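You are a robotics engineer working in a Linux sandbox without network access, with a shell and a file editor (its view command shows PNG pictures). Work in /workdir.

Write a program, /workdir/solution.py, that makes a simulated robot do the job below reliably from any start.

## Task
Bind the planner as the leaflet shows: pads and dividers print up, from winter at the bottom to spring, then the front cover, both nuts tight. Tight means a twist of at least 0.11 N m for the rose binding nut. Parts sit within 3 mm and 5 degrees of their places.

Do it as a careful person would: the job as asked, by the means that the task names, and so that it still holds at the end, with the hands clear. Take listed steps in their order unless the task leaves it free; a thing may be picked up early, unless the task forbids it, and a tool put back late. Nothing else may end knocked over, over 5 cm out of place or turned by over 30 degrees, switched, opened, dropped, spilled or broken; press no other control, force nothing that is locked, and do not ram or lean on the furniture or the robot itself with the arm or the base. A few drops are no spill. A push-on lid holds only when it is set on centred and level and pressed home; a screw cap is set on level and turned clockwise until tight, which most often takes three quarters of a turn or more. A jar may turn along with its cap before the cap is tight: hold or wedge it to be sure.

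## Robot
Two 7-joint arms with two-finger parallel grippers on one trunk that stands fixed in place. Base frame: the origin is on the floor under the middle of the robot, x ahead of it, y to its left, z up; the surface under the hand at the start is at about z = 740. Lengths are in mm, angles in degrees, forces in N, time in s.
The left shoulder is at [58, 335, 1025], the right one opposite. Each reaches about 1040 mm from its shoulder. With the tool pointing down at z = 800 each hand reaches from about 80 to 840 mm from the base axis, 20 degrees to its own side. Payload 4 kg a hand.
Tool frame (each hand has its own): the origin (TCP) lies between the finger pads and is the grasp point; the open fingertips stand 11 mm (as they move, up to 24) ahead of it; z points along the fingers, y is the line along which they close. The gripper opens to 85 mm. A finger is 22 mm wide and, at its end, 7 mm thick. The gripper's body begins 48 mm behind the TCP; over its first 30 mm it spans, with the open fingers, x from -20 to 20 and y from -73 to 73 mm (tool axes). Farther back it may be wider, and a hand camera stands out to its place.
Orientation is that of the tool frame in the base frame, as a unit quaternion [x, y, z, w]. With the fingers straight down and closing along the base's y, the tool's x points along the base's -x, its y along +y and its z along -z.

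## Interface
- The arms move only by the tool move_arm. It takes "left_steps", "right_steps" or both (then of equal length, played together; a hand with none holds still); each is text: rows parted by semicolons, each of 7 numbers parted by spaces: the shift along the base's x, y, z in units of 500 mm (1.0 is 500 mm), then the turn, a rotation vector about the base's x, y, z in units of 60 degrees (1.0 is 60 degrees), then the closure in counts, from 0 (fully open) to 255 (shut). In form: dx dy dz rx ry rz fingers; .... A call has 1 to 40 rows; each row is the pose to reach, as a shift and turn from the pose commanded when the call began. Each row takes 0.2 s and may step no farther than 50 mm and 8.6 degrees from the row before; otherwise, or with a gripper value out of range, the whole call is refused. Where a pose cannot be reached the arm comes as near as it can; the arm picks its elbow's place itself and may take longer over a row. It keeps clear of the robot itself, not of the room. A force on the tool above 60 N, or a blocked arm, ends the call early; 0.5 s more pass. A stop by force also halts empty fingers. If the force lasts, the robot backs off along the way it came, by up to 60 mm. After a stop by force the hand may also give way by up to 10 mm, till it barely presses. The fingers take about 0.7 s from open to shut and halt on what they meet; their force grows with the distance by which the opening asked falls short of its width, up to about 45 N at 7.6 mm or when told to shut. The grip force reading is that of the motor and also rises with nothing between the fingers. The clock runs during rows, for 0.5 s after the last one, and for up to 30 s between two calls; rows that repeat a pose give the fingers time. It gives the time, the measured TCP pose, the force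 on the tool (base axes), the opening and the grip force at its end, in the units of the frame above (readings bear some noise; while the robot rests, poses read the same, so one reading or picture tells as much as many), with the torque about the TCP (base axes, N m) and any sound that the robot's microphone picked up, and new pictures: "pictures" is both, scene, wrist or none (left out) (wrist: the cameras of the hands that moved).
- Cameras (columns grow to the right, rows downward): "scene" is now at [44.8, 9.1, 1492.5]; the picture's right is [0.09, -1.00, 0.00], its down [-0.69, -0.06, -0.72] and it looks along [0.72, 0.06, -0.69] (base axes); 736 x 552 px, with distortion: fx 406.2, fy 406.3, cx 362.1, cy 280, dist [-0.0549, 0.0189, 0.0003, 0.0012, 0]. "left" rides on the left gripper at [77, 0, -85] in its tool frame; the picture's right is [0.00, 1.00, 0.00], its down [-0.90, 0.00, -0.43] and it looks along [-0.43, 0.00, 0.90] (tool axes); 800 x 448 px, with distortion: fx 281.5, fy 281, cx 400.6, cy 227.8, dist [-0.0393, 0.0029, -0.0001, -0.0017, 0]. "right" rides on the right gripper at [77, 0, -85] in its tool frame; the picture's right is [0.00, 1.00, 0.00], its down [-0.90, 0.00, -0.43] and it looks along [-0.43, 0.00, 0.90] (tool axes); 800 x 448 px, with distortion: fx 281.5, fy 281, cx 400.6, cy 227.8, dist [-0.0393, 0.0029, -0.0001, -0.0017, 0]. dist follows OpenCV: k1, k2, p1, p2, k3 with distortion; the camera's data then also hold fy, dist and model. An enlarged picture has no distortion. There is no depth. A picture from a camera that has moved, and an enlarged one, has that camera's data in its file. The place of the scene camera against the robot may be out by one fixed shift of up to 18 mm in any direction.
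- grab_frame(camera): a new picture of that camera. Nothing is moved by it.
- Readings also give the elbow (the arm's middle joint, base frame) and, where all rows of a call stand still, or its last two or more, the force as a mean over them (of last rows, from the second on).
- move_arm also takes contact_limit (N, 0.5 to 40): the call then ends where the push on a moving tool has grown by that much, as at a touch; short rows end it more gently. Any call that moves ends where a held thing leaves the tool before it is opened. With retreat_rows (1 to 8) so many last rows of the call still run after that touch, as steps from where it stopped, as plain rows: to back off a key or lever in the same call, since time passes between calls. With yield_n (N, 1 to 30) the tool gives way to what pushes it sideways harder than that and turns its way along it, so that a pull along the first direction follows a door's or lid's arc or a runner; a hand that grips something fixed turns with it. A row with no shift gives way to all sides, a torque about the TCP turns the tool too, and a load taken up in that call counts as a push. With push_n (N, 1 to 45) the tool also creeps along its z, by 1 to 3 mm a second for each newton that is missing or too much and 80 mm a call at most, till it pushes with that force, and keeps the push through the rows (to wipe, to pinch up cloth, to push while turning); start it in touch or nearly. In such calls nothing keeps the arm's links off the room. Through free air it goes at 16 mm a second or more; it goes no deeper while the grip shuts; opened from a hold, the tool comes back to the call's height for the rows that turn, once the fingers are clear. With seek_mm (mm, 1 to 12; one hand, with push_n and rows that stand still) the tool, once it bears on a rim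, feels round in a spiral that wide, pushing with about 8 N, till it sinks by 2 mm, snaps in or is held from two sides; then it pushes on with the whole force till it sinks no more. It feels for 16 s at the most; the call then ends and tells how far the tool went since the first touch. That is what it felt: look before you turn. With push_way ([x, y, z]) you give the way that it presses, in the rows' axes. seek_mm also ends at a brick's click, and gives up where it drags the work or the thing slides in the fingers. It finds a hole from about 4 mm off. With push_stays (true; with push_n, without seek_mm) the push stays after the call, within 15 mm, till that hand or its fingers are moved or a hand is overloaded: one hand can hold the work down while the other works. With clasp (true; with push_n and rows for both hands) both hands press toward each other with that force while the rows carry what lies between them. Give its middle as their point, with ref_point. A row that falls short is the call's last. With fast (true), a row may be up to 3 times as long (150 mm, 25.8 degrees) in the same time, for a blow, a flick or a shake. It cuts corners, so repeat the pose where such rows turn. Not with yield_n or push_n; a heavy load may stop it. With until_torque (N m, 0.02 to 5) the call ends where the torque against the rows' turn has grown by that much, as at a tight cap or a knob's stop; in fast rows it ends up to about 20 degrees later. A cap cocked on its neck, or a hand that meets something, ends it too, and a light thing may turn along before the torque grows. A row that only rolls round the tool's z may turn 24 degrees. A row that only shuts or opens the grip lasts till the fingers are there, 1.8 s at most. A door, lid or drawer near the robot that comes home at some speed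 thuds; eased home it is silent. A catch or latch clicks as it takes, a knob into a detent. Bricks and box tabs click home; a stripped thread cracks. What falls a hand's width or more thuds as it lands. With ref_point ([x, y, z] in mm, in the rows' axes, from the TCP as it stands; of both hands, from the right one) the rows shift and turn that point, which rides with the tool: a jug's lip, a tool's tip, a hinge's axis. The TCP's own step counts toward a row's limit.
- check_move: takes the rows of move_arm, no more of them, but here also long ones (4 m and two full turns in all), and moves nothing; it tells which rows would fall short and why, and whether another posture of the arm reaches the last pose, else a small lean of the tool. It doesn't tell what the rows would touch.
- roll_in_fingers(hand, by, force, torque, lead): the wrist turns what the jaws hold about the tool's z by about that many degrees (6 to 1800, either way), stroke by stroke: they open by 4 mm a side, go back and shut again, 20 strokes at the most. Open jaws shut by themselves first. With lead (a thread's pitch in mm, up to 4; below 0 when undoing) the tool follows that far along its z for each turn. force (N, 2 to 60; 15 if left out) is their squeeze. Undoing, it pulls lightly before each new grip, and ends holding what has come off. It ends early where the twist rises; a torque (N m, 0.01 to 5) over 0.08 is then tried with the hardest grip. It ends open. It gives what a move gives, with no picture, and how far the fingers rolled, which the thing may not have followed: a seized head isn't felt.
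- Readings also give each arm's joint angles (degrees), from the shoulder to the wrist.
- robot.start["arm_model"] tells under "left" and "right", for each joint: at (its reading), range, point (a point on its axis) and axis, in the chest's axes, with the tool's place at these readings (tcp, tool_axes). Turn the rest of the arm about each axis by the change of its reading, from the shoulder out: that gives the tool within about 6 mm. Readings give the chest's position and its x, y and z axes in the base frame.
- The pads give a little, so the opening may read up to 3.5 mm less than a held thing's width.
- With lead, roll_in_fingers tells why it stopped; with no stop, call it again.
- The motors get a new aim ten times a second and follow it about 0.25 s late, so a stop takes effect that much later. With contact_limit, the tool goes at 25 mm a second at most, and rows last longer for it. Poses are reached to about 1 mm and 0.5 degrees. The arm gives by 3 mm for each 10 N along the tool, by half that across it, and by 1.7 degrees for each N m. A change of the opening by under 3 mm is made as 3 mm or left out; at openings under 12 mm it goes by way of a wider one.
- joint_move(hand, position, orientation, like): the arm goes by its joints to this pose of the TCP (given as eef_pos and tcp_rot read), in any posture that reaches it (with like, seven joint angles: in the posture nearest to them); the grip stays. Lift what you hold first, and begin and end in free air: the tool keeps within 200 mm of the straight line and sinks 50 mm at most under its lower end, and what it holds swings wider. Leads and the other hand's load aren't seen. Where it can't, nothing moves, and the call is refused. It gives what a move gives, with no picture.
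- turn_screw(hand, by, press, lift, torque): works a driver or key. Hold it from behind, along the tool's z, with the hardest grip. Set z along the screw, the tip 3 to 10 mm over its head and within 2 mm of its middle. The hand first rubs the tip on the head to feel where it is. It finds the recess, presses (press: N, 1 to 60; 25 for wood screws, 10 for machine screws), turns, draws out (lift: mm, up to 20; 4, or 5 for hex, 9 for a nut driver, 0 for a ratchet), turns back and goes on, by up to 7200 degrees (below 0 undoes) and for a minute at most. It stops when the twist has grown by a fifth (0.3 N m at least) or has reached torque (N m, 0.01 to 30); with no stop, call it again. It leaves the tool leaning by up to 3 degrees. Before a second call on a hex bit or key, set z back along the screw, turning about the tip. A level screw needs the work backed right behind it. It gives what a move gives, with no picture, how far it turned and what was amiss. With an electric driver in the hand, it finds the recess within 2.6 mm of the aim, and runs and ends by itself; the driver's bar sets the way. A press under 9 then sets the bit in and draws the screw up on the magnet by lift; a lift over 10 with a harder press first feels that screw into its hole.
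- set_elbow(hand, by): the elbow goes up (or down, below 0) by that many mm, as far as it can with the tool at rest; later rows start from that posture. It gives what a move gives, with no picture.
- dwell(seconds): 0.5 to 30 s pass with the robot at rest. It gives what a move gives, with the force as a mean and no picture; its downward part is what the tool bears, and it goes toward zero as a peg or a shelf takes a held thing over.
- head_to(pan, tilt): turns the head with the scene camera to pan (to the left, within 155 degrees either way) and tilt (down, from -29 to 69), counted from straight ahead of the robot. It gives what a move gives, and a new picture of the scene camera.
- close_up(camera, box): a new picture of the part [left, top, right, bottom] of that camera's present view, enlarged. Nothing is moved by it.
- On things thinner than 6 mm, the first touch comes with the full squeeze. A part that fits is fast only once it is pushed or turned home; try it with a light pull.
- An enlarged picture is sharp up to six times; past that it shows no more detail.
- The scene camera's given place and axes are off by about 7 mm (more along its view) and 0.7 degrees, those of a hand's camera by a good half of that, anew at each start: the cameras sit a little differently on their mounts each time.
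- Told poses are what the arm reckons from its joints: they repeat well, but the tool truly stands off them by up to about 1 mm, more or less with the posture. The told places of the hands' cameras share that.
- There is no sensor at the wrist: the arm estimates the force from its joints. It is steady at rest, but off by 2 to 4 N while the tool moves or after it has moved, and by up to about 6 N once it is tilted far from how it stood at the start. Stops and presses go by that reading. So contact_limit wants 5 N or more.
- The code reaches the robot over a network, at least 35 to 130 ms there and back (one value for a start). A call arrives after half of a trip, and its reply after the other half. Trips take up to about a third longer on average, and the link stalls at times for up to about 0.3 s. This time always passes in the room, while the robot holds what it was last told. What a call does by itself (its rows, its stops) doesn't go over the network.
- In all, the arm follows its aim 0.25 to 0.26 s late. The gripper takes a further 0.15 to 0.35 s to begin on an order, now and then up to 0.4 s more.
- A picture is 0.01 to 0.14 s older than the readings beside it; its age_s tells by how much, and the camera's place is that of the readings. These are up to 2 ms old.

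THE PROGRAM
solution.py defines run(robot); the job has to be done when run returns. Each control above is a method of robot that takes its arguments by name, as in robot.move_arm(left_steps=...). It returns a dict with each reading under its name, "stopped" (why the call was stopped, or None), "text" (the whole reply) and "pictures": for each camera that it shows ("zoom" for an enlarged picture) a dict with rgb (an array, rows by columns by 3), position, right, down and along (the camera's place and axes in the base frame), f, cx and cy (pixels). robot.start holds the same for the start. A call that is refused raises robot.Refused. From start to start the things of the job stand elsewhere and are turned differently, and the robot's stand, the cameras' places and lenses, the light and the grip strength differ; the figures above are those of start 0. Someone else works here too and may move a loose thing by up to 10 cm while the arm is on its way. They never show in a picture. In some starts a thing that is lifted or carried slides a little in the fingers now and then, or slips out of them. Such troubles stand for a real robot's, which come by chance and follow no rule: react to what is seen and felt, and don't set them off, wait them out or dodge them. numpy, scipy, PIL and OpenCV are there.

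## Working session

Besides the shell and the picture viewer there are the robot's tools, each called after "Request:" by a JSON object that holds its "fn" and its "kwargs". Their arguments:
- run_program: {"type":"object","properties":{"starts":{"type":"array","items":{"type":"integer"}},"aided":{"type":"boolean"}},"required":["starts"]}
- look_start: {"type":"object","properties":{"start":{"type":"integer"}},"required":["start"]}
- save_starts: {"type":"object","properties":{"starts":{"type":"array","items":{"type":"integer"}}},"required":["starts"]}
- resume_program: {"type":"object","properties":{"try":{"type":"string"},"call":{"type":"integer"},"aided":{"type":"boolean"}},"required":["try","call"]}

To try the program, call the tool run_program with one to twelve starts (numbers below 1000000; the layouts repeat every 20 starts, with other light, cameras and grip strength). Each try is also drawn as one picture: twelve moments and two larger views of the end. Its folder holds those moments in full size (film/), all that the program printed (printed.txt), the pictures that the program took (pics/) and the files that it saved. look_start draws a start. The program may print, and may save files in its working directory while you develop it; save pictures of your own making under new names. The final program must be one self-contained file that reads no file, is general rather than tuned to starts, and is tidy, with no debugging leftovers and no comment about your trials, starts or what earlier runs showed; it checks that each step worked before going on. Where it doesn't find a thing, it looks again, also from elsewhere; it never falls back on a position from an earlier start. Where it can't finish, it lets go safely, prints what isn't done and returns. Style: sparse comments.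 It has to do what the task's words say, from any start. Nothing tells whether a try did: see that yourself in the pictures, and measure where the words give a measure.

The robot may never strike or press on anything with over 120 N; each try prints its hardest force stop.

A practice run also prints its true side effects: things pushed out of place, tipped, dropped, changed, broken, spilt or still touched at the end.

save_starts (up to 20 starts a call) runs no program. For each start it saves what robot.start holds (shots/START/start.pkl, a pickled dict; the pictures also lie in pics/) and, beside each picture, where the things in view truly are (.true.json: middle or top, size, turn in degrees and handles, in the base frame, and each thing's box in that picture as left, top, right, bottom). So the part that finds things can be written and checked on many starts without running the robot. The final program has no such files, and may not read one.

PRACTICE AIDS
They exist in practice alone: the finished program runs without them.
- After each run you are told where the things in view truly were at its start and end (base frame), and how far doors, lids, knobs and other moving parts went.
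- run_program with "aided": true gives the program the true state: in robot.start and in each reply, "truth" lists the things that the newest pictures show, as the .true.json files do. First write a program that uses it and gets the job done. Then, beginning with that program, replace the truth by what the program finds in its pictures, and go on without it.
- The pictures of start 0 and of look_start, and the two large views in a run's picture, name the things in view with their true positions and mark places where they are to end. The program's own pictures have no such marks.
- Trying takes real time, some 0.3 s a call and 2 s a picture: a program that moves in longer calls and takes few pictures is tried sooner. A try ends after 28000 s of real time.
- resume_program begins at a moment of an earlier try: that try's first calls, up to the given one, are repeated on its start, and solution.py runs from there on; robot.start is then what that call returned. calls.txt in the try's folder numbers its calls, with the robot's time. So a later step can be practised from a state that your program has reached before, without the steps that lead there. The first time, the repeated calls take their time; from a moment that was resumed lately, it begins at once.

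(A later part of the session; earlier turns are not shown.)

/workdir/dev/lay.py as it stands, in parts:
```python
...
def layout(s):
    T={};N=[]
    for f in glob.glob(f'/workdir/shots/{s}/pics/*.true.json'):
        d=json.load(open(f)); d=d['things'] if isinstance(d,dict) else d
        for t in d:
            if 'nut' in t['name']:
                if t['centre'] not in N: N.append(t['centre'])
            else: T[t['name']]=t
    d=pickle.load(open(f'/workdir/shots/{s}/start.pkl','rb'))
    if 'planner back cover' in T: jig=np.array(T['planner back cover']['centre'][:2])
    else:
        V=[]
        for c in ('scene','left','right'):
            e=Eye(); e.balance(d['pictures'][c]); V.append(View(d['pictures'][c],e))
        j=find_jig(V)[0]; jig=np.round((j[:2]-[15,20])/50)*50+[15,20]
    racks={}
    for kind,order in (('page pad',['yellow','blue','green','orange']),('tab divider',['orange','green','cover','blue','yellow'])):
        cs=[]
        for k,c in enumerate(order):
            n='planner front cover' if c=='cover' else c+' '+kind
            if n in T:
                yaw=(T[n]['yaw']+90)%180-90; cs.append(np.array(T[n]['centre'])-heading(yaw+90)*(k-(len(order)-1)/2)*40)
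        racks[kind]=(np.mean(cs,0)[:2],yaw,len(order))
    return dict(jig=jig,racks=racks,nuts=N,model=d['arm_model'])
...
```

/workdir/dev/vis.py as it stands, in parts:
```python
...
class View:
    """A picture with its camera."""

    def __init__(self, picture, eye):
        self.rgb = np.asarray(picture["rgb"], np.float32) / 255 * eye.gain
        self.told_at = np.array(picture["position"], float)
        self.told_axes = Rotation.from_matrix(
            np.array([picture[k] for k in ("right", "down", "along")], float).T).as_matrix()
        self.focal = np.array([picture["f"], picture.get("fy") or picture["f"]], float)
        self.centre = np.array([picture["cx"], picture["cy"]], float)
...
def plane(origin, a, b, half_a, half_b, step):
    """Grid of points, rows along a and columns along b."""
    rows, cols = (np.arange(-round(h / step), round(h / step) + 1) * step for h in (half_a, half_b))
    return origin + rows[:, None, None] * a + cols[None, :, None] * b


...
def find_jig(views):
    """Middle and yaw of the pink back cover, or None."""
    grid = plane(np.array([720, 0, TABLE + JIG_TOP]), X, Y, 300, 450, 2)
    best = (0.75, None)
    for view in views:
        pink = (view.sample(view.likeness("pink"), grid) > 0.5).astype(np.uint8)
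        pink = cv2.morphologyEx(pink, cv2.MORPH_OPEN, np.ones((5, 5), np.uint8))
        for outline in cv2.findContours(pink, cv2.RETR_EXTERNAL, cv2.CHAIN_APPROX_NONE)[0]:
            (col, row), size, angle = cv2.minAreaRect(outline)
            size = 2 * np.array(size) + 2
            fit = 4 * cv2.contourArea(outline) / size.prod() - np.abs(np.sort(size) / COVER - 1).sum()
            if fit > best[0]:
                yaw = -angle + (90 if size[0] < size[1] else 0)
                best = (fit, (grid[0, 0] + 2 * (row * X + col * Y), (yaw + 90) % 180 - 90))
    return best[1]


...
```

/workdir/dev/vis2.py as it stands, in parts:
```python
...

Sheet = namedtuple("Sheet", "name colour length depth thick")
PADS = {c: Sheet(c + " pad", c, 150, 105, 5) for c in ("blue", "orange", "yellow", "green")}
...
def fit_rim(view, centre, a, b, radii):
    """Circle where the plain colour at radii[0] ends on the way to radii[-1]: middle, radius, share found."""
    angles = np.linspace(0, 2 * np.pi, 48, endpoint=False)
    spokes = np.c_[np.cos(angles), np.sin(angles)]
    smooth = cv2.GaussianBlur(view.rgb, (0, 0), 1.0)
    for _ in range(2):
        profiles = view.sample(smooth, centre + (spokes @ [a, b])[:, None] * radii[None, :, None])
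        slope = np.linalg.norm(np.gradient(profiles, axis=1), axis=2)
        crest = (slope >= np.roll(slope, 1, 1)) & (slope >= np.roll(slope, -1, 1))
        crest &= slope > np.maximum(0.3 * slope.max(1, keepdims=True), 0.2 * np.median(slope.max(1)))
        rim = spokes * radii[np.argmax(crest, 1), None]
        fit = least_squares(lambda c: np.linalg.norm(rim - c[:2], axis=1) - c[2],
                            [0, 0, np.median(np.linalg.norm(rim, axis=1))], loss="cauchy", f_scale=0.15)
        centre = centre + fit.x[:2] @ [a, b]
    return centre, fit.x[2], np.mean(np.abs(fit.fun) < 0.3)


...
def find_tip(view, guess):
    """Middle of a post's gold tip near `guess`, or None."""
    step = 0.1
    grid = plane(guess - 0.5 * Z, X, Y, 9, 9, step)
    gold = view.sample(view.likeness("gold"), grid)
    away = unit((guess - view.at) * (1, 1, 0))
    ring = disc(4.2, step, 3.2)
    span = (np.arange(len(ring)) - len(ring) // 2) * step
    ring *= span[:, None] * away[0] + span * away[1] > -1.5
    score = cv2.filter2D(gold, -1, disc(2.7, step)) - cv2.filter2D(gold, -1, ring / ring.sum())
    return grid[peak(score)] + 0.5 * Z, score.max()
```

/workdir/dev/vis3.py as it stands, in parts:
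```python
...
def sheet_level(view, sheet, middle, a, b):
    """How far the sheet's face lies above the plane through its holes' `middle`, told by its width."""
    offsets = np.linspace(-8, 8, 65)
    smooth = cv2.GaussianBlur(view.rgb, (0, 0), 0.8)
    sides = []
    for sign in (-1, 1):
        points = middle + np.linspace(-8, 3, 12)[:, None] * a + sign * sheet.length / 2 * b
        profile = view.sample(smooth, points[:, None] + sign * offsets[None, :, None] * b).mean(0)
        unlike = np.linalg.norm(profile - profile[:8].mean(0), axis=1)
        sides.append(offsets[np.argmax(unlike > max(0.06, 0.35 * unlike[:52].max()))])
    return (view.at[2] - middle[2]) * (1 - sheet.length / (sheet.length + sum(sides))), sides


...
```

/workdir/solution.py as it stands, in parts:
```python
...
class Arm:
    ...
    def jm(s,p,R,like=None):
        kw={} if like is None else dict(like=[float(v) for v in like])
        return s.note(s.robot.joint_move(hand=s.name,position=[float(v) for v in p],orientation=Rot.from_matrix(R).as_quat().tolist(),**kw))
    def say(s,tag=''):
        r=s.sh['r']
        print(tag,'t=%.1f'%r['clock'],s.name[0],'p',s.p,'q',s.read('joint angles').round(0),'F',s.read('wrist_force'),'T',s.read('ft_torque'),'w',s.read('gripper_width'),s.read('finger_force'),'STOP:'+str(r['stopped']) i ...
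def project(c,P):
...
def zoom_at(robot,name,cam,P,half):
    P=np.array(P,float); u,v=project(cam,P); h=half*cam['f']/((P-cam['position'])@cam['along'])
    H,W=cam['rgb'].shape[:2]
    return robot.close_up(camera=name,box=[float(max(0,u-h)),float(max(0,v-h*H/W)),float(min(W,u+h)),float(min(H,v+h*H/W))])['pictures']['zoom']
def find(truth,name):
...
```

```bash
cd /workdir/dev; cat > sol.py <<'E'
"""Binds the season planner: nine sheets onto the two posts, then both nuts."""
from collections import namedtuple

import cv2
import numpy as np
from scipy.optimize import least_squares, linear_sum_assignment
from scipy.spatial.transform import Rotation

X, Y, Z = np.eye(3)

# Sizes in mm, heights in the base frame.
TABLE = 740.0
JIG_TOP, POST_TOP, SLOT_FLOOR = TABLE + 38, TABLE + 77, TABLE + 8
BACK_COVER = np.array([113.0, 158.0])
POST_AHEAD, POST_GAP, SLOT_PITCH = 41.5, 80.0, 40.0
NUT_RADIUS, NUT_FACE, NUT_HEIGHT, THREAD_PITCH = 11.5, 10.52, 12.0, 1.0

Sheet = namedtuple("Sheet", "name colour length depth thick")
SEASONS = {"winter": "blue", "autumn": "orange", "summer": "yellow", "spring": "green"}
PADS = [Sheet(season + " pad", colour, 150, 105, 5) for season, colour in SEASONS.items()]
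DIVIDERS = [Sheet(season + " divider", colour, 150, 105, 2) for season, colour in SEASONS.items()]
FRONT_COVER = Sheet("front cover", "pink", 158, 113, 3)
ORDER = [sheet for pair in zip(PADS, DIVIDERS) for sheet in pair] + [FRONT_COVER]

# Colour: hue, its full and its last tolerance, least and full chroma.
COLOURS = {
    "orange": (24, 8, 16, 0.1, 0.45), "yellow": (50, 10, 20, 0.1, 0.4), "green": (130, 25, 55, 0.04, 0.2),
    "blue": (218, 15, 40, 0.12, 0.36), "pink": (338, 15, 35, 0.1, 0.35), "gold": (41, 10, 20, 0.15, 0.4),
    "rose": (17, 10, 20, 0.03, 0.14),
}
TABLE_TINT = np.array([0.83, 1.0, 1.2])

# The hand, in tool axes.
CAMERA = np.array([77.0, 0.0, -85.0])
WRIST, FINGERTIP, FINGER_HALF = 309.5, 23.7, 11.0
REACH = 710.0
SHUT = 0.0
ELBOW_UP = [7, 45, 0, 70, 0, 70, -7]


class Retry(Exception):
    """A step did not work and may be tried again."""


class Stuck(Exception):
    """The job cannot be finished."""


# ---------------------------------------------------------------- geometry

def unit(v):
    return np.asarray(v, float) / np.linalg.norm(v)


def turn(axis, degrees):
    return Rotation.from_rotvec(unit(axis) * degrees, degrees=True).as_matrix()


def turn_between(start, end):
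    return Rotation.from_matrix(end @ start.T).as_rotvec(degrees=True)


def heading(degrees):
    return turn(Z, degrees) @ X


def bearing(v):
    return np.degrees(np.arctan2(v[1], v[0]))


def level(v):
    return v * (1, 1, 0)


def frame(z, y):
    return np.column_stack([np.cross(y, z), y, z])


def leaning(lean, yaw=0.0):
    """Tool pointing down, tipped forward by `lean`, with its camera on the far side."""
    return turn(Z, yaw) @ turn(Y, -lean) @ frame(-Z, -Y)


def plane(origin, a, b, half_a, half_b, step):
    """Grid of points, rows along a and columns along b."""
    rows, cols = (np.arange(-round(h / step), round(h / step) + 1) * step for h in (half_a, half_b))
    return origin + rows[:, None, None] * a + cols[None, :, None] * b


def ramp(values, low, high):
    return np.clip((values - low) / (high - low), 0, 1)


def peak(score):
    return np.unravel_index(np.argmax(score), score.shape)


def disc(radius, step, inner=-1.0):
    span = np.arange(-np.ceil(radius / step), np.ceil(radius / step) + 1) * step
    r = np.hypot(span[:, None], span)
    mask = ((r <= radius) & (r >= inner)).astype(np.float32)
    return mask / mask.sum()


# ---------------------------------------------------------------- pictures

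class Eye:
    """Corrections for one camera: its mount (shift and turn in camera axes) and its colour gains."""

    def __init__(self):
        self.mount, self.gain = np.zeros(6), np.ones(3, np.float32)

    def balance(self, view):
        grid = plane(np.array([700, 0, TABLE]), X, Y, 160, 450, 4)
        seen = view.sample(cv2.GaussianBlur(view.raw, (0, 0), 2), grid)[view.sees(grid)]
        seen = seen[(seen.min(1) > 0.12) & (seen.max(1) < 0.95)]
        tints = np.log(seen / seen[:, 1:2] / TABLE_TINT)[:, ::2]
        counts, reds, blues = np.histogram2d(*tints.T, 60, [[-0.6, 0.6]] * 2)
        row, col = peak(cv2.GaussianBlur(counts, (0, 0), 1.5))
        gain = np.exp(-np.array([reds[row] + 0.01, 0, blues[col] + 0.01]))
        self.gain = (gain / gain.mean()).astype(np.float32)


class View:
    """A picture with its camera."""

    def __init__(self, picture, eye):
        self.eye = eye
        self.raw = np.asarray(picture["rgb"], np.float32) / 255
        self.size = np.array(self.raw.shape[1::-1])
        self.told_at = np.array(picture["position"], float)
        axes = np.array([picture[key] for key in ("right", "down", "along")], float).T
        self.told_axes = Rotation.from_matrix(axes).as_matrix()
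        self.focal = np.array([picture["f"], picture.get("fy") or picture["f"]], float)
        self.centre = np.array([picture["cx"], picture["cy"]], float)
        self.dist = np.zeros(5) if picture.get("dist") is None else np.array(picture["dist"], float)

    @property
    def at(self):
        return self.told_at + self.told_axes @ self.eye.mount[:3]

    @property
    def axes(self):
        return self.told_axes @ Rotation.from_rotvec(self.eye.mount[3:], degrees=True).as_matrix()

    def rgb(self, blur=0.7):
        return cv2.GaussianBlur(self.raw * self.eye.gain, (0, 0), blur)

    def project(self, points):
        d = (np.asarray(points, float) - self.at) @ self.axes
        x, y = (np.clip(d[..., i] / np.maximum(d[..., 2], 1), -2, 2) for i in (0, 1))
        k1, k2, p1, p2, k3 = self.dist
        r = x * x + y * y
        g = 1 + r * (k1 + r * (k2 + r * k3))
        bent = [x * g + 2 * p1 * x * y + p2 * (r + 2 * x * x), y * g + p1 * (r + 2 * y * y) + 2 * p2 * x * y]
        return self.centre + self.focal * np.stack(bent, -1)

    def sees(self, points, margin=2):
        uv = self.project(points)
        return np.all((uv > margin) & (uv < self.size - 1 - margin), axis=-1)

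    def sample(self, image, points):
        """The image at a rows x columns array of points."""
        uv = self.project(points).astype(np.float32)
        return cv2.remap(image, uv[..., 0], uv[..., 1], cv2.INTER_LINEAR)

    def likeness(self, colour):
        hue, saturation, value = cv2.split(cv2.cvtColor(self.rgb(), cv2.COLOR_RGB2HSV))
        middle, near, far, least, full = COLOURS[colour]
        off = np.abs((hue - middle + 180) % 360 - 180)
        return (ramp(off, far, near) * ramp(saturation * value, least, full)).astype(np.float32)

    def rescaled(self, points, factor):
        """The points moved along their lines of sight."""
        return self.at + (points - self.at) * factor


def find_jig(views):
    """Middle and yaw of the pink back cover, or None."""
    grid = plane(np.array([720, 0, JIG_TOP]), X, Y, 300, 450, 2)
    best, found = 0.7, None
    for view in views:
        pink = (view.sample(view.likeness("pink"), grid) > 0.5).astype(np.uint8)
        pink = cv2.morphologyEx(pink, cv2.MORPH_OPEN, np.ones((5, 5), np.uint8))
        for outline in cv2.findContours(pink, cv2.RETR_EXTERNAL, cv2.CHAIN_APPROX_NONE)[0]:
            (col, row), size, angle = cv2.minAreaRect(outline)
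            size = 2 * np.array(size) + 2
            fit = 4 * cv2.contourArea(outline) / size.prod() - np.abs(np.sort(size) / BACK_COVER - 1).sum()
            if fit > best:
                yaw = -angle + (90 if size[0] < size[1] else 0)
                best, found = fit, (grid[0, 0] + 2 * (row * X + col * Y), (yaw + 90) % 180 - 90)
    return found


def cover_rim(view, centre, yaw):
    """Points on the back cover's outline as the view sees it, and their outward normals."""
    spots = []
    for sign in (-1, 1):
        spots += [(sign * BACK_COVER[0] / 2, s, 0, sign, 0, 0) for s in np.linspace(-58, 58, 16)]
        spots += [(s, sign * BACK_COVER[1] / 2, 0, 0, sign, 0) for s in np.linspace(-36, 36, 12)]
    points, normals = np.array(spots).reshape(-1, 2, 3).transpose(1, 0, 2) @ turn(Z, yaw).T
    facing = np.sum((view.at - centre - points) * normals, 1) > 0
    return centre + points - FRONT_COVER.thick * facing[:, None] * Z, normals


def mark_rim(view, centre, yaw, reach):
    """Where the picture shows that outline: which points, their pixels, and mm per pixel across it."""
    rgb = view.rgb(0.5)
    pink = np.minimum(rgb[..., 0], rgb[..., 2] + 0.1) - rgb[..., 1]
    points, normals = cover_rim(view, centre, yaw)
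    offsets = np.linspace(-reach, reach, 81)
    rays = points[:, None] + offsets[None, :, None] * normals[:, None]
    profiles = view.sample(pink, rays)
    slopes = cv2.GaussianBlur(np.gradient(profiles, axis=1), (0, 1), 2.5)
    used = (profiles[:, :6].mean(1) > 0.08) & (profiles[:, -6:].mean(1) < 0.03) & view.sees(rays).all(1)
    points = (points + offsets[np.argmin(slopes, 1), None] * normals)[used]
    along = view.project(points + np.cross(Z, normals[used])) - view.project(points)
    return used, view.project(points), along[:, ::-1] * (1, -1) / np.sum(along ** 2, 1, keepdims=True)


def calibrate(views, eyes, centre, yaw):
    """Fits the jig's pose and the cameras' mounts to the back cover's outline; also gives the misfit."""
    prior = state = np.r_[centre, yaw, 0, np.zeros(6 * len(eyes))]
    spread = np.r_[50, 50, 1, 20, 0.5, np.tile([3, 3, 5, 0.4, 0.4, 0.4], len(eyes))]

    def misfit(values, marks):
        for eye, mount in zip(eyes, values[5:].reshape(-1, 6)):
            eye.mount = mount.copy()
        parts = []
        for view, (used, pixels, across) in zip(views, marks):
            points, normals = cover_rim(view, values[:3], values[3])
            parts.append(np.sum((view.project((points + values[4] * normals)[used]) - pixels) * across, 1))
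        return np.r_[np.concatenate(parts) / 2, (values - prior) / spread]

    for reach in (18, 6, 3):
        marks = [mark_rim(view, state[:3], state[3], reach) for view in views]
        state = least_squares(misfit, state, args=(marks,), loss="soft_l1", f_scale=0.3).x
        errors = 2 * np.abs(misfit(state, marks)[:-len(state)])
    enough = np.mean([used.mean() for used, _, _ in marks]) > 0.4
    return np.r_[state[:2], JIG_TOP], state[3], np.median(errors) if enough else np.inf


def edge_scores(views, likes, sheet, centre, yaw, reach, step):
    """How well the top edge of the sheet, standing at each place round `centre`, fits the views."""
    along, across = heading(yaw), heading(yaw + 90)
    origin = np.r_[centre[:2], SLOT_FLOOR + sheet.depth]
    half, rim = round(sheet.length / 2 / step), round((sheet.length / 2 + 8) / step)
    grid = plane(origin, along, across, (round(reach[0] / step) + rim) * step, reach[1], step)
    rows = np.arange(rim, len(grid) - rim)
    gap = max(2.0, 1.5 * step)
    total = 0
    for view, like in zip(views, likes):
        side = np.clip((view.at - grid[0]) @ across / 3, -1, 1)
        inner = view.sample(like, grid - side[:, None] * across * max(0, sheet.thick - gap) / 2)
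        low, high = (view.sample(like, grid + s * across * (sheet.thick + gap) / 2) for s in (-1, 1))
        sums = np.cumsum(inner - (low * (1 + side) + high * (1 - side)) / 2, 0)
        total = total + 2 * (sums[rows + half] - sums[rows - half]) - (sums[rows + rim] - sums[rows - rim])
    return (total / (2 * half * len(views))).astype(np.float32), grid[rows]


def find_slots(views, slots, centre, yaws, reach, step=2.0):
    """Best place for a row of slots, given as offset: sheets it may hold. Score, middle, yaw, single scores."""
    sheets = [sheet for sheet in ORDER if any(sheet in options for options in slots.values())]
    likes = {sheet: [view.likeness(sheet.colour) for view in views] for sheet in sheets}
    margin = round(max(map(abs, slots)) / step)
    best = (-np.inf,)
    for yaw in yaws:
        maps = {}
        for sheet in sheets:
            score, places = edge_scores(views, likes[sheet], sheet, centre, yaw, (reach, reach + margin * step), step)
            maps[sheet] = (score + cv2.dilate(score, np.ones((1, 3), np.uint8))) / 2
        cols = np.arange(margin, places.shape[1] - margin)
        each = {(u, sheet): maps[sheet][:, cols + round(u / step)] for u in slots for sheet in slots[u]}
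        total = np.mean([np.max([each[u, sheet] for sheet in slots[u]], 0) for u in slots], 0)
        row, col = peak(total)
        if total[row, col] > best[0]:
            best = total[row, col], places[row, cols[col]], yaw, {key: s[row, col] for key, s in each.items()}
    return best


def find_edge(view, sheet, centre, yaw):
    """One standing sheet near that place: score, middle of its top edge, yaw."""
    likes = [view.likeness(sheet.colour)]
    best = (-np.inf,)
    for trial in yaw + np.arange(-5, 5.1, 0.5):
        score, places = edge_scores([view], likes, sheet, centre, trial, (20, 14), 0.5)
        if score.max() > best[0]:
            best = score.max(), places[peak(score)], trial
    return best


def fit_rim(view, centre, a, b, radii):
    """Circle where the plain colour at radii[0] ends on the way to radii[-1]: middle, radius, share found."""
    angles = np.linspace(0, 2 * np.pi, 48, endpoint=False)
    spokes = np.column_stack([np.cos(angles), np.sin(angles)])
    smooth = view.rgb(1.0)
    for _ in range(2):
        profiles = view.sample(smooth, centre + (spokes @ [a, b])[:, None] * radii[None, :, None])
        slope = np.linalg.norm(np.gradient(profiles, axis=1), axis=2)
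        crest = (slope >= np.roll(slope, 1, 1)) & (slope >= np.roll(slope, -1, 1))
        crest &= slope > np.maximum(0.3 * slope.max(1, keepdims=True), 0.2 * np.median(slope.max(1)))
        found = radii[np.argmax(crest, 1)]
        fit = least_squares(lambda c, rim: np.linalg.norm(rim - c[:2], axis=1) - c[2], [0, 0, np.median(found)],
                            args=(spokes * found[:, None],), loss="cauchy", f_scale=0.15)
        centre = centre + fit.x[:2] @ [a, b]
    return centre, fit.x[2], np.mean(np.abs(fit.fun) < 0.3)


def find_holes(view, middle, a, b):
    """The two punched holes near `middle` in the plane of a and b, in the order of b, or None."""
    step = 0.5
    grid = plane(middle, a, b, 34, 72, step)
    flat = view.sample(view.rgb(1.2), grid)
    square = np.sum(flat ** 2, 2)
    ring, core = disc(7, step, 5), disc(3.5, step)
    around = cv2.filter2D(flat, -1, ring)
    rough = cv2.filter2D(square, -1, ring) - np.sum(around ** 2, 2)
    unlike = cv2.filter2D(square, -1, core) + np.sum(around * (around - 2 * cv2.filter2D(flat, -1, core)), 2)
    score = np.sqrt(np.maximum(unlike, 0)) / (np.sqrt(np.maximum(rough, 0)) + 0.04) * view.sees(grid, 20)
    best, found = 2.5, None
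    for rows in range(-50, 51):
        cols = round(np.sqrt((POST_GAP / step) ** 2 - rows ** 2))
        low, high = max(0, -rows), len(score) - max(0, rows)
        pair = np.minimum(score[low:high, :-cols], score[low + rows:high + rows, cols:])
        row, col = peak(pair)
        if pair[row, col] > best:
            best, found = pair[row, col], (grid[low + row, col], grid[low + row + rows, col + cols])
    if found is None:
        return None
    holes = np.array([fit_rim(view, hole, a, b, np.linspace(6, 2, 41))[0] for hole in found])
    gap = np.linalg.norm(holes[1] - holes[0])
    return view.rescaled(holes, POST_GAP / gap) if abs(gap - POST_GAP) < 4 else None


def find_tip(view, guess):
    """Middle of a post's gold tip near `guess`, or None."""
    step, below = 0.1, 2.0
    grid = plane(guess - below * Z, X, Y, 9, 9, step)
    gold = view.sample(view.likeness("gold"), grid)
    ring = disc(4.2, step, 3.2)
    span = (np.arange(len(ring)) - len(ring) // 2) * step
    away = unit(level(guess - view.at))
    ring *= span[:, None] * away[0] + span * away[1] > -1.5
    score = cv2.filter2D(gold, -1, disc(2.9, step)) - cv2.filter2D(gold, -1, ring / ring.sum())
    return grid[peak(score)] + below * Z if score.max() > 0.5 else None


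def sheet_rise(view, sheet, middle, a, b):
    """How far the sheet's face lies above the plane through its holes' `middle`, told by its width."""
    offsets = np.linspace(-8, 8, 65)
    width = sheet.length + 0.5
    for sign in (-1, 1):
        points = middle + np.linspace(-8, 3, 12)[:, None] * a + sign * sheet.length / 2 * b
        profile = view.sample(view.rgb(), points[:, None] + sign * offsets[None, :, None] * b).mean(0)
        unlike = np.linalg.norm(profile - profile[:8].mean(0), axis=1)
        width += offsets[np.argmax(unlike > max(0.06, 0.35 * unlike[:52].max()))]
    return (view.at[2] - middle[2]) * (1 - sheet.length / width)


def shows_print(view, middle, a, b):
    face = view.sample(view.rgb(), plane(middle - 38 * a, a, b, 20, 50, 1))
    margin = np.median(view.sample(view.rgb(), plane(middle, a, b, 3, 25, 1)), (0, 1))
    return np.mean(np.linalg.norm(face - margin, axis=2) > 0.22) > 0.08


def find_nuts(views, floor):
    """Nut-sized rose spots resting at that height, as (score, place), the best first."""
    step = 1.5
    grid = plane(np.array([700, 0, floor + 8]), X, Y, 240, 480, step)
    scores, seen = [], []
    for view in views:
        rose = view.sample(view.likeness("rose"), grid)
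        score = cv2.filter2D(rose, -1, disc(10, step)) - 1.5 * cv2.filter2D(rose, -1, disc(23, step, 17))
        seen.append(view.sees(grid, 8))
        scores.append(np.maximum(score, 0) * seen[-1])
    score = cv2.GaussianBlur(np.sum(scores, 0) / np.maximum(np.sum(seen, 0), 1), (0, 0), 1)
    spots = np.argwhere((score == cv2.dilate(score, np.ones((17, 17), np.uint8))) & (score > 0.4))
    return sorted(((score[tuple(s)], grid[tuple(s)] - 8 * Z) for s in spots), key=lambda spot: -spot[0])


def find_nut_face(view, guess, reach):
    """Middle of a nut's round upper face near `guess`, or None."""
    step = 0.25
    rim = round(13 / step)
    grid = plane(guess, X, Y, reach + 13, reach + 13, step)
    flat = cv2.GaussianBlur(view.sample(view.rgb(), grid), (0, 0), 1.3)
    slope = np.sqrt(sum(np.sum(np.gradient(flat, axis=k) ** 2, 2) for k in (0, 1)))
    slope = np.minimum(slope / 0.02, 1).astype(np.float32)
    rose = view.sample(view.likeness("rose"), grid)
    score = cv2.filter2D(slope, -1, disc(12, step, 10)) + cv2.filter2D(rose - slope, -1, disc(8.5, step, 4.5))
    score = score[rim:-rim, rim:-rim]
    centre, radius, share = fit_rim(view, grid[rim:-rim, rim:-rim][peak(score)], X, Y, np.linspace(7.5, 13, 111))
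    if score.max() < 0.9 or share < 0.55 or not 9 < radius < 12.5:
        return None
    return view.rescaled(centre, NUT_FACE / radius)


def shows_bore(view, middle, a, b):
    """Whether the nut's face in the plane of a and b is the one with the threaded hole."""
    grid = plane(middle, a, b, 8, 8, 0.25)
    light, r = view.sample(view.rgb(), grid).sum(2), np.linalg.norm(grid - middle, axis=2)
    return np.percentile(light[r < 3.5], 25) < 0.65 * np.median(light[(r > 5) & (r < 8)])


def find_nut_on_edge(view, guess):
    """Middle and axis of a nut that stands on its rim near `guess`, or None."""
    step = 0.25
    grid = plane(guess, X, Y, 26, 26, step)
    rgb = view.sample(view.rgb(), grid)
    warm = cv2.morphologyEx((rgb[..., 0] > 1.1 * rgb[..., 2]).astype(np.uint8), cv2.MORPH_CLOSE, np.ones((7, 7)))
    for outline in cv2.findContours(warm, cv2.RETR_EXTERNAL, cv2.CHAIN_APPROX_NONE)[0]:
        (col, row), size, angle = cv2.minAreaRect(outline)
        if 10 < min(size) * step < 18 and 19 < max(size) * step < 27:
            return grid[0, 0] + step * (row * X + col * Y), heading(-angle + (90 if size[0] < size[1] else 0))
    return None


# ---------------------------------------------------------------- arms

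class Arm:
    """One arm with its hand and camera. Poses are (place, axes) of the tool in the base frame."""

    def __init__(self, robot, name):
        self.robot, self.name = robot, name
        self.side = 1 if name == "left" else -1
        self.shoulder = np.array([58, 335 * self.side, 1025.0])
        self.reply, self.opening = robot.start, 85.0
        self.eye = Eye()
        self.lens = View(robot.start["pictures"][name], self.eye)
        self.lens_at = self.axes.T @ (self.lens.told_at - self.at)
        self.lens_axes = self.axes.T @ self.lens.told_axes

    def read(self, key):
        return np.array(self.reply[self.name + "_" + key], float)

    @property
    def at(self):
        return self.read("eef_pos")

    @property
    def axes(self):
        return Rotation.from_quat(self.read("tcp_rot")).as_matrix()

    @property
    def width(self):
        return float(self.read("gripper_width"))

    def reaches(self, at, axes):
        return 330 < np.linalg.norm(at - WRIST * axes[:, 2] - self.shoulder) < REACH

    def facing(self, point):
        return bearing(point - self.shoulder)

    def play(self, rows, **options):
        """Runs rows of (place, axes, opening); gives the reason for a stop, or None."""
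        at, axes = self.at, self.axes
        for first in range(0, len(rows), 40):
            text = []
            for place, turned, opening in rows[first:first + 40]:
                numbers = np.r_[(place - at) / 500, turn_between(axes, turned) / 60]
                text.append(" ".join("%.6f" % v for v in numbers) + " %d" % round(255 * (1 - opening / 85)))
            self.reply = self.robot.move_arm(**{self.name + "_steps": ";".join(text)}, **options)
            at, axes, self.opening = place, turned, opening
            if self.reply["stopped"]:
                break
        return self.reply["stopped"]

    def path(self, poses, step, swing=8.3):
        at, axes, rows = self.at, self.axes, []
        for place, turned in poses:
            spin = turn_between(axes, turned)
            count = int(np.ceil(max(np.linalg.norm(place - at) / step, np.linalg.norm(spin) / swing, 1)))
            for share in np.arange(1, count + 1) / count:
                between = Rotation.from_rotvec(spin * share, degrees=True).as_matrix() @ axes
                rows.append((at + (place - at) * share, between, self.opening))
            at, axes = place, turned
        return rows

    def go(self, *poses, step=40, settle=0):
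        """Moves through the poses in free air."""
        rows = self.path(poses, step)
        stopped = self.play(rows + rows[-1:] * settle)
        if stopped or np.linalg.norm(self.at - poses[-1][0]) > 12:
            raise Retry("the %s hand did not arrive (%s)" % (self.name, stopped or "out of reach"))

    def shift(self, by, **options):
        self.go((self.at + by, self.axes), **options)

    def feel(self, at, axes, limit=8, step=5):
        """Moves slowly toward a pose; tells whether something stopped the hand."""
        return bool(self.play(self.path([(at, axes)], step), contact_limit=limit))

    def grip(self, opening):
        self.play([(self.at, self.axes, opening)])

    def park(self):
        """Goes to the waiting place at its own side, with the elbow up."""
        at, axes = np.array([590, 280 * self.side, 1010.0]), leaning(0)
        for attempt in range(2):
            try:
                self.reply = self.robot.joint_move(hand=self.name, position=at.tolist(), like=ELBOW_UP,
                                                   orientation=Rotation.from_matrix(axes).as_quat().tolist())
                break
            except self.robot.Refused:
                self.go((at, axes))
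        if np.linalg.norm(self.at - at) > 12:
            raise Retry("the %s hand did not reach its waiting place" % self.name)

    def aim(self, camera_at, axes):
        """Brings the camera to that place, with the fingers out of its way."""
        self.opening = 85.0
        self.go((camera_at - axes @ CAMERA, axes), settle=2)

    def look(self):
        return View(self.robot.grab_frame(camera=self.name)["pictures"][self.name], self.eye)

    def zoom(self, point, half_width):
        lens = self.lens
        lens.told_at, lens.told_axes = self.at + self.axes @ self.lens_at, self.axes @ self.lens_axes
        half = half_width * lens.focal[0] / ((point - lens.at) @ lens.axes[:, 2]) * lens.size / lens.size[0]
        half = np.minimum(half, lens.size / 2)
        middle = np.clip(lens.project(point), half, lens.size - half)
        box = np.r_[np.maximum(middle - half, 0), np.minimum(middle + half, lens.size)]
        return View(self.robot.close_up(camera=self.name, box=box.tolist())["pictures"]["zoom"], self.eye)


def hand_points(opening):
    """Points on the outside of the hand, in tool axes."""
    inner = opening / 2
    layers = [(FINGERTIP, 11, inner, inner + 7), (14, 11, inner, inner + 13), (0, 11, inner, inner + 13),
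              (-14, 14, inner, inner + 18), (-30, 20, 0, inner + 34), (-48, 20, 0, 68), (-78, 38, 0, 68)]
    points = [(x, sign * y, z) for z, half, low, high in layers for x in (-half, 0, half)
              for y in np.linspace(low, high, 3) for sign in (-1, 1)]
    points += [(x, y, z) for x, z in ((-60, -75), (-60, -100), (60, -72), (92, -75)) for y in (-30, 0, 30)]
    return np.array(points)


def nut_grip(foot, lean, yaw, back=2.5):
    """Pose that takes a nut by its rim: the fingers' near corners just clear its floor, `back` behind its axis."""
    axes = leaning(lean, yaw)
    corner = foot - back * heading(yaw) + (1.5 + max(0, -2 * FINGER_HALF * axes[2, 0])) * Z
    return corner + FINGER_HALF * axes[:, 0] - FINGERTIP * axes[:, 2], axes


class Rack:
    """A rack of standing sheets, served by the arm on its side."""

    def __init__(self, arm, sheets, centre, yaw):
        self.arm, self.centre, self.yaw = arm, centre, yaw
        self.slots = sheets
        self.half_length = SLOT_PITCH * len(sheets) / 2 + 8
        self.print_side = -arm.side

    def place_of(self, sheet):
        return np.r_[self.centre[:2], SLOT_FLOOR + sheet.depth] + self.slots[sheet] * heading(self.yaw + 90)

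    def boxes(self):
        along, across, foot = heading(self.yaw), heading(self.yaw + 90), np.r_[self.centre[:2], 0]
        rails = [(foot + s * 56 * along, self.yaw, (12, self.half_length), TABLE + 35) for s in (-1, 1)]
        ends = [(foot + s * (self.half_length - 8) * across, self.yaw, (68, 10), TABLE + 64) for s in (-1, 1)]
        return rails + ends


Nut = namedtuple("Nut", "foot bore")


# ---------------------------------------------------------------- the job

class Job:
    def __init__(self, robot):
        self.robot = robot
        self.arms = [Arm(robot, "left"), Arm(robot, "right")]
        self.to_do = [sheet.name for sheet in ORDER] + ["left nut", "right nut"]
        self.stack_top = JIG_TOP
        self.jig, self.jig_yaw = None, 0.0
        self.racks, self.tips, self.loose_nuts = [], {}, []

    def work(self):
        self.persist(self.survey)
        for sheet in ORDER:
            self.persist(self.bind, sheet)
            self.to_do.remove(sheet.name)
        for arm in self.arms:
            self.persist(self.mount_nut, arm, tries=10)
            self.persist(self.tighten_nut, arm)
            self.to_do.remove(arm.name + " nut")

    def persist(self, step, *args, tries=6):
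        for attempt in range(tries):
            try:
                return step(*args)
            except (Retry, self.robot.Refused) as trouble:
                reason = str(trouble)
                print("Trying again:", reason)
                self.clear_hands()
        raise Stuck(reason)

    def other(self, arm):
        return self.arms[arm is self.arms[0]]

    def post(self, side):
        return self.jig + turn(Z, self.jig_yaw) @ (POST_AHEAD, side * POST_GAP / 2, POST_TOP - JIG_TOP)

    def clear_hands(self):
        """Sets down what the hands hold and parks them, the higher one first."""
        for arm in sorted(self.arms, key=lambda a: -a.at[2]):
            try:
                if arm.opening == SHUT and arm.width > 1:
                    arm.feel(np.r_[arm.at[:2], TABLE + 20], arm.axes, limit=6)
                    arm.grip(arm.width + 9)
                    arm.shift(-45 * arm.axes[:, 2], step=10)
                elif arm.axes[2, 2] > -0.5:
                    arm.shift(-40 * arm.axes[:, 2], step=10)
                self.withdraw(arm)
            except (Retry, self.robot.Refused) as trouble:
                print("While clearing the hands:", trouble)

    def withdraw(self, arm):
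        if arm.at[2] < 955:
            back = -50 * heading(arm.facing(arm.at)) * (arm.at[0] > 680)
            arm.go((arm.at + 25 * Z, arm.axes), (np.r_[(arm.at + back)[:2], 960], arm.axes))
        arm.opening = 85.0
        arm.park()

    # ------------------------------------------------------------ finding things

    def overview(self, arm, y, x=610):
        arm.aim(np.array([x, y, 1120.0]), leaning(28))
        return arm.look()

    def watch_posts(self, arm):
        arm.aim(np.r_[min(self.post(0)[0] - 5, 810), self.jig[1], 1045], leaning(28))

    def survey(self):
        """Finds the jig, calibrates the hand cameras on it, and reads the racks."""
        for arm in self.arms:
            arm.park()
        views = {arm: [self.overview(arm, 150 * arm.side)] for arm in self.arms}
        for arm in self.arms:
            arm.eye.mount = np.zeros(6)
            arm.eye.balance(views[arm][0])
        found = find_jig(sum(views.values(), []))
        for arm in self.arms:
            found = found or find_jig([self.overview(arm, 300 * arm.side, 660)])
        if not found:
            raise Retry("the jig was not found")
        self.jig, self.jig_yaw = found
        for arm in self.arms:
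            views[arm] += [self.overview(arm, self.jig[1] + arm.side * out, 630) for out in (260, 380)]
        outlines, close = [views[arm][0] for arm in self.arms], {}
        for arm in self.arms:
            for swing in (-45, 45):
                yaw = arm.facing(self.jig) + swing * arm.side
                arm.aim(self.jig - 104 * heading(yaw) + 245 * Z, leaning(35, yaw))
                outlines.append(arm.zoom(self.jig, 160))
            self.watch_posts(arm)
            outlines.append(arm.zoom(self.jig, 130))
            close[arm] = arm.zoom(self.post(0), 65)
            self.withdraw(arm)
        self.jig, self.jig_yaw, misfit = calibrate(outlines, [arm.eye for arm in self.arms], *found)
        if misfit > 0.8:
            raise Retry("the views of the jig disagree")
        for arm in self.arms:
            tips = [find_tip(close[arm], self.post(side)) for side in (-1, 1)]
            if any(tip is None for tip in tips) or abs(np.linalg.norm(tips[1] - tips[0]) - POST_GAP) > 2:
                raise Retry("the posts were not found")
            self.tips[arm] = close[arm].rescaled(np.array(tips), POST_GAP / np.linalg.norm(tips[1] - tips[0]))
        self.racks = self.read_racks(views, self.arms) or self.read_racks(views, self.arms[::-1])
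        if not self.racks:
            raise Retry("the racks were not found")

    def read_racks(self, views, arms):
        racks = []
        for arm, sheets in zip(arms, (DIVIDERS + [FRONT_COVER], PADS)):
            offsets = (np.arange(len(sheets)) - (len(sheets) - 1) / 2) * SLOT_PITCH
            near = np.array([700, self.jig[1] + 280 * arm.side])
            _, centre, yaw, each = find_slots(views[arm], dict.fromkeys(offsets, sheets), near,
                                              np.arange(-51, 52, 3), 160)
            scores = np.array([[each[offset, sheet] for offset in offsets] for sheet in sheets])
            rows, cols = linear_sum_assignment(-scores)
            if scores[rows, cols].mean() < 0.18 or scores[rows, cols].min() < 0.04:
                return None
            racks.append(Rack(arm, dict(zip(sheets, offsets[cols])), centre, yaw))
        return racks

    def refind_rack(self, rack):
        """Looks for a rack that is not where it was, by the sheets still in it."""
        arm = rack.arm
        self.withdraw(arm)
        views = [self.overview(arm, rack.centre[1] + arm.side * out, 630) for out in (-120, 0, 70)]
        slots = {offset: [sheet] for sheet, offset in rack.slots.items() if sheet.name in self.to_do}
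        score, centre, yaw, _ = find_slots(views, slots, rack.centre, rack.yaw + np.arange(-36, 37, 3), 130)
        if score > 0.15:
            rack.centre, rack.yaw = centre, yaw

    # ------------------------------------------------------------ sheets

    def bind(self, sheet):
        rack = next(rack for rack in self.racks if sheet in rack.slots)
        arm = rack.arm
        hold = self.pick_sheet(rack, sheet)
        hold = self.carry_sheet(arm, sheet, hold)
        self.thread_sheet(rack, sheet, hold)

    def edge_grip(self, arm, top, yaw):
        for lean in range(25):
            axes = leaning(lean, yaw)
            if arm.reaches(top + 50 * Z - 3 * axes[:, 2], axes):
                break
        return top - 3 * axes[:, 2], axes

    def pick_sheet(self, rack, sheet):
        """Lifts the sheet from its slot; gives its holes' middle and its axes in the tool frame."""
        arm = rack.arm
        top, yaw = rack.place_of(sheet), rack.yaw
        for attempt in range(6):
            at, axes = self.edge_grip(arm, top, yaw)
            arm.opening = 85.0
            arm.go((at + 48 * Z, axes), settle=2)
            score, seen, seen_yaw = find_edge(arm.look(), sheet, top, yaw)
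            if score < 0.35:
                self.refind_rack(rack)
                top, yaw = rack.place_of(sheet), rack.yaw
                continue
            steady = abs((seen - top) @ heading(yaw + 90)) < 4 and abs(seen_yaw - yaw) < 3
            top, yaw = seen, seen_yaw
            if steady:
                break
        else:
            raise Retry("the %s was not found in its rack" % sheet.name)
        rack.yaw = yaw
        rack.centre = top - rack.slots[sheet] * heading(yaw + 90)
        at, axes = self.edge_grip(arm, top, yaw)
        arm.opening = 26.0
        arm.go((at + 48 * Z, axes), settle=3)
        if arm.feel(at, axes):
            raise Retry("the fingers met something above the %s" % sheet.name)
        score, seen, _ = find_edge(arm.look(), sheet, top, yaw)
        if score < 0.2 or abs((seen - top) @ heading(yaw + 90)) > 3:
            raise Retry("the %s is not between the fingers" % sheet.name)
        arm.grip(SHUT)
        if not self.holds(arm, sheet.thick):
            arm.grip(26.0)
            raise Retry("the fingers did not close on the %s" % sheet.name)
        holes = top - (sheet.depth / 2 + POST_AHEAD) * Z
        hold = arm.axes.T @ (holes - arm.at), arm.axes.T @ frame(rack.print_side * heading(yaw + 90), -Z)
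        above = arm.at + 138 * Z
        pulls = [pull for pull in range(0, 140, 10) if arm.reaches(above - pull * heading(yaw), arm.axes)]
        arm.shift(36 * Z, step=12)
        self.check_hold(arm, sheet.thick, sheet.name)
        arm.go((above - min(pulls, default=140) * heading(yaw), arm.axes), step=30)
        self.check_hold(arm, sheet.thick, sheet.name)
        return hold

    @staticmethod
    def holds(arm, size):
        return max(0.8, size - 3.5) < arm.width < size + 2

    def check_hold(self, arm, size, name):
        if arm.width < max(0.8, size - 3.5):
            raise Retry("the %s slipped from the fingers" % name)

    def tilt(self, sheet):
        """Axes of a sheet on its way down the posts: the near edge is high, to make room for a finger."""
        return turn(Z, self.jig_yaw) @ turn(Y, 9 if sheet.thick > 3 else 11) @ frame(Z, X)

    def sheet_pose(self, sheet, hold, holes):
        axes = self.tilt(sheet) @ hold[1].T
        return holes - axes @ hold[0], axes

    def carry_sheet(self, arm, sheet, hold):
        """Swings the sheet level in the arm's own plane, clear of the racks, and brings it over the posts."""
        out = arm.facing(np.array([610, self.jig[1], 0]))
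        final = self.sheet_pose(sheet, hold, self.post(0) + 16 * Z)
        upright = leaning(0, out + 90 * np.sign(final[1][1, 0]))
        poses = [(np.r_[(arm.shoulder + 615 * heading(out))[:2], 995], upright)]
        for pitch, reach, height in ((27, 640, 990), (54, 670, 960), (80, 700, 915)):
            poses.append((np.r_[(arm.shoulder + reach * heading(out))[:2], height],
                          turn(heading(out + 90), -pitch) @ upright))
        arm.go(*poses, (final[0] + 55 * Z, final[1]), final)
        self.check_hold(arm, sheet.thick, sheet.name)
        return hold

    def thread_sheet(self, rack, sheet, hold):
        """Lines the holes up with the posts under the other hand's camera, lowers the sheet and lets go."""
        arm, watcher = rack.arm, self.other(rack.arm)
        self.watch_posts(watcher)
        tips = self.tips[watcher]
        a, b = self.tilt(sheet)[:, 1], -self.tilt(sheet)[:, 0]
        face = sheet.thick / 2 * Z
        low = np.r_[tips.mean(0)[:2], max(self.stack_top + (6 if sheet.thick > 3 else 3.5), TABLE + 56)] + face
        for attempt in range(4):
            hold = self.line_up(arm, watcher, sheet, hold)
            arm.feel(*self.sheet_pose(sheet, hold, low), step=3)
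            self.check_hold(arm, sheet.thick, sheet.name)
            rise = sheet_rise(watcher.zoom(self.post(0) - 20 * X, 105), sheet, low + face, a, b)
            if -6 < rise < POST_TOP - 1 - (low + face)[2] and arm.at[2] < self.sheet_pose(sheet, hold, low)[0][2] + 4:
                break
            arm.go(self.sheet_pose(sheet, hold, np.r_[low[:2], POST_TOP + 10]), step=8, settle=1)
        else:
            raise Stuck("the %s does not go onto the posts" % sheet.name)
        arm.grip(sheet.thick + 9)
        arm.shift(-45 * a, step=8)
        top = np.r_[low[:2], self.stack_top + sheet.thick]
        flat = heading(self.jig_yaw), heading(self.jig_yaw + 90)
        view = watcher.zoom(self.post(0) - 20 * X, 105)
        rise = sheet_rise(view, sheet, top, *flat)
        if not -5 < rise < POST_TOP - 1 - top[2] or not shows_print(view, top, *flat):
            raise Stuck("the %s does not lie on the stack" % sheet.name)
        self.stack_top = top[2]
        self.withdraw(watcher)
        self.withdraw(arm)

    def line_up(self, arm, watcher, sheet, hold):
        """Centres the holes just above the tips; gives the hold as measured."""
        tips = self.tips[watcher]
        goal = np.r_[tips.mean(0)[:2], POST_TOP + 4 + sheet.thick / 2]
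        for attempt in range(6):
            self.check_hold(arm, sheet.thick, sheet.name)
            axes = arm.axes @ hold[1]
            a, b, face = axes[:, 1], -axes[:, 0], sheet.thick / 2 * axes[:, 2]
            view = watcher.zoom(self.post(0) - 20 * X, 105)
            holes = find_holes(view, arm.at + arm.axes @ hold[0] + face, a, b)
            if holes is None:
                arm.shift(np.array([-6, 4 * (-1) ** attempt, 0]), settle=1)
                continue
            middle = holes.mean(0)
            if not shows_print(view, middle, a, b):
                raise Stuck("the %s shows no print" % sheet.name)
            skew = bearing(holes[1] - holes[0]) - bearing(tips[1] - tips[0])
            axes = turn(axes[:, 2], skew - bearing(b) + self.jig_yaw + 90) @ axes
            hold = arm.axes.T @ (middle - face - arm.at), arm.axes.T @ axes
            if np.linalg.norm(level(holes - tips), axis=1).max() < 0.7 and middle[2] < goal[2] + face[2] + 4:
                return hold
            arm.go(self.sheet_pose(sheet, hold, goal), step=10, settle=1)
        if holes is None:
            raise Stuck("the holes of the %s were not found" % sheet.name)
        return hold

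    # ------------------------------------------------------------ nuts

    def clearance(self, points, foot):
        """Least distance of the points from whatever stands round a nut at `foot`."""
        boxes = [(self.jig, self.jig_yaw, (70, 93), self.stack_top), (self.jig, self.jig_yaw, (12, 114), TABLE + 10)]
        boxes += [(self.post(side), 0, (11, 11), self.stack_top + NUT_HEIGHT) for side in (-1, 1)]
        boxes += [box for rack in self.racks for box in rack.boxes()]
        boxes += [(nut, 0, (11, 11), nut[2] + 20) for nut in self.loose_nuts if np.linalg.norm(nut - foot) > 15]
        least = np.inf
        for centre, yaw, half, top in boxes:
            if top > foot[2] + 2:
                outside = np.abs(((points - centre) @ turn(Z, yaw))[:, :2]) - half
                gaps = np.column_stack([outside, points[:, 2] - top])
                least = min(least, (np.linalg.norm(np.maximum(gaps, 0), axis=1) + np.minimum(gaps.max(1), 0)).min())
        return least

    def plan_grip(self, arm, foot, leans, yaws=None):
        """The roomiest grip on a nut at `foot`, as (clearance, lean, yaw, back), or None."""
        points, facing = hand_points(34), arm.facing(foot)
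        best, plan = -np.inf, None
        for lean in leans:
            span = 40 if lean > 20 else 90
            for yaw in facing + np.arange(-span, span + 1, 10) if yaws is None else yaws:
                for back in (2.5,) if lean > 20 else (7, 11, 16):
                    at, axes = nut_grip(foot, lean, yaw, back)
                    if abs(yaw - facing) > span or not (arm.reaches(at, axes) and arm.reaches(at + 60 * Z, axes)):
                        continue
                    room = self.clearance(at + points @ axes.T, foot)
                    merit = min(room, 9) - abs(yaw - facing) / 30 - abs(back - 11) / 10
                    if merit > best:
                        best, plan = merit, (room, lean, yaw, back)
        return plan

    def free_spot(self, arm, lean):
        """A clear place on the table where the arm can let go of a nut at that lean, and the yaw for it."""
        best, found = 3.0, None
        for x in (590, 615, 640):
            for y in self.jig[1] + np.arange(-150, 151, 30):
                foot = np.array([x, y, TABLE])
                room = self.clearance(foot[None] + 5 * Z, foot - 20 * Z)
                plan = self.plan_grip(arm, foot, [lean], arm.facing(foot) + np.array([0, -30, 30, -60, 60]))
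                if plan and plan[0] > 3 and min(room, 90) - abs(y - self.jig[1]) / 20 > best:
                    best, found = min(room, 90) - abs(y - self.jig[1]) / 20, (foot, plan[2])
        return found

    def stroke(self, arm):
        """The lean at which the arm can swing round its post, and the yaws where a stroke begins and ends."""
        post = self.post(arm.side)
        facing = arm.facing(post)
        for half in (42, 34, 26):
            for lean in range(30, 47):
                if arm.reaches(*nut_grip(post + 4 * Z, lean, facing + half)):
                    return lean, facing + half, facing - half
        raise Stuck("the %s post is out of reach" % arm.name)

    def search_nuts(self, arm):
        """Places where a loose nut seems to lie, the likeliest first."""
        for x, offsets in ((600, (90, -20)), (680, (300, 160)), (680, (-220, -100))):
            viewer = arm if offsets[0] > 0 else self.other(arm)
            views = [self.overview(viewer, self.jig[1] + arm.side * out, x) for out in offsets]
            if viewer is not arm:
                self.withdraw(viewer)
            spots = []
            for floor in (TABLE, self.stack_top):
                for score, foot in find_nuts(views, floor):
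                    local = np.abs((foot - self.jig) @ turn(Z, self.jig_yaw))
                    on_jig = local[0] < 70 and local[1] < 93
                    on_post = min(np.linalg.norm(level(foot - self.post(side))) for side in (-1, 1)) < 10
                    if on_jig == (floor > TABLE) and not on_post and 535 < foot[0] < self.jig[0] + 70:
                        spots.append((score, foot))
            spots.sort(key=lambda spot: -spot[0])
            self.loose_nuts = [foot for score, foot in spots if score > 0.7][:2]
            yield from sorted(self.loose_nuts, key=lambda foot: -arm.side * foot[1])
            yield from [foot for score, foot in spots if score <= 0.7][:2]

    def inspect_nut(self, arm, foot):
        """Looks straight down on the place; gives the nut with the way its bore faces, or None."""
        for attempt in range(3):
            yaw = arm.facing(foot)
            above = np.r_[foot[:2], max(foot[2] + 215, self.stack_top + 150)]
            arm.aim(above - 10 * heading(yaw), leaning(36, yaw))
            near = [spot for score, spot in find_nuts([arm.look()], foot[2])
                    if np.linalg.norm(spot - foot) < (125 if score > 0.75 else 15) and spot[0] > 535]
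            if not near:
                return None
            seen = min(near, key=lambda spot: np.linalg.norm(spot - foot))
            moved, foot = np.linalg.norm(seen - foot) > 15, seen
            if not moved:
                break
        view = arm.zoom(foot + 10 * Z, 48)
        face = find_nut_face(view, foot + NUT_HEIGHT * Z, 8)
        if face is not None:
            floor = face[2] - NUT_HEIGHT if face[2] > foot[2] + NUT_HEIGHT + 5 else foot[2]
            return Nut(np.r_[face[:2], floor], Z if shows_bore(view, face, X, Y) else -Z)
        found = find_nut_on_edge(view, foot + NUT_RADIUS * Z)
        if found is None:
            return None
        middle, axis = found
        axis = axis * np.sign(axis @ heading(yaw))
        arm.aim(above - 100 * axis, leaning(36, (yaw + bearing(axis)) / 2))
        near_face = middle - NUT_HEIGHT / 2 * axis
        toward = shows_bore(arm.zoom(near_face, 48), near_face, np.cross(Z, axis), Z)
        return Nut(middle - NUT_RADIUS * Z, -axis if toward else axis)

    def pick_nut(self, arm, foot, plan):
        at, axes = nut_grip(foot, *plan[1:])
        arm.opening = 34.0
        arm.go((np.r_[at[:2], max(at[2] + 60, self.stack_top + 35)], axes), (at + 22 * Z, axes), settle=1)
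        if arm.feel(at, axes, limit=7) and arm.at[2] > at[2] + 2:
            raise Retry("the fingers met something above the nut")
        arm.grip(SHUT)
        if not self.holds(arm, 2 * NUT_RADIUS):
            arm.grip(34.0)
            raise Retry("the fingers did not close on the nut")

    def lift_nut(self, arm):
        arm.go((np.r_[arm.at[:2], self.stack_top + 48], arm.axes), step=20)
        self.check_hold(arm, 2 * NUT_RADIUS, "nut")

    def rearrange_nut(self, first, nut):
        """Sets a nut down on a clear spot, tipped toward lying on its bore where it does not yet."""
        on_edge = abs(nut.bore[2]) < 0.5
        for tip in ((60, 0) if on_edge else (74, 0) if nut.bore[2] > 0 else (0,)):
            for arm in (first, self.other(first)):
                yaws, way = None, 1
                if on_edge:
                    way = np.sign(nut.bore @ heading(arm.facing(nut.foot)))
                    yaws = [bearing(way * nut.bore)]
                plan = self.plan_grip(arm, nut.foot, [50 if way > 0 else -10] if tip else [0, 10, 20, 35], yaws)
                spot = plan and plan[0] > 0 and self.free_spot(arm, plan[1] - way * tip)
                if spot:
                    if arm is not first:
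                        self.withdraw(first)
                    self.move_nut(arm, nut, plan, leaning(plan[1] - way * tip, spot[1]), spot[0])
                    if arm is not first:
                        self.withdraw(arm)
                    return spot[0]
        raise Retry("there is no room to take the nut")

    def move_nut(self, arm, nut, plan, axes, spot):
        self.pick_nut(arm, nut.foot, plan)

        def half_height(bore):
            return NUT_HEIGHT / 2 * abs(bore[2]) + NUT_RADIUS * np.linalg.norm(level(bore))

        held = arm.axes.T @ (nut.foot + half_height(nut.bore) * Z - arm.at)
        height = max(half_height(axes @ arm.axes.T @ nut.bore), -((hand_points(23) - held) @ axes[2]).min())
        at = spot + (height + 1.5) * Z - axes @ held
        self.lift_nut(arm)
        arm.go((np.r_[at[:2], arm.at[2]], axes), (at + 12 * Z, axes), step=30)
        self.check_hold(arm, 2 * NUT_RADIUS, "nut")
        arm.feel(at, axes, limit=6)
        arm.grip(28.0)
        arm.grip(34.0)
        arm.shift(60 * Z, step=20)

    def fetch_nut(self, arm, lean):
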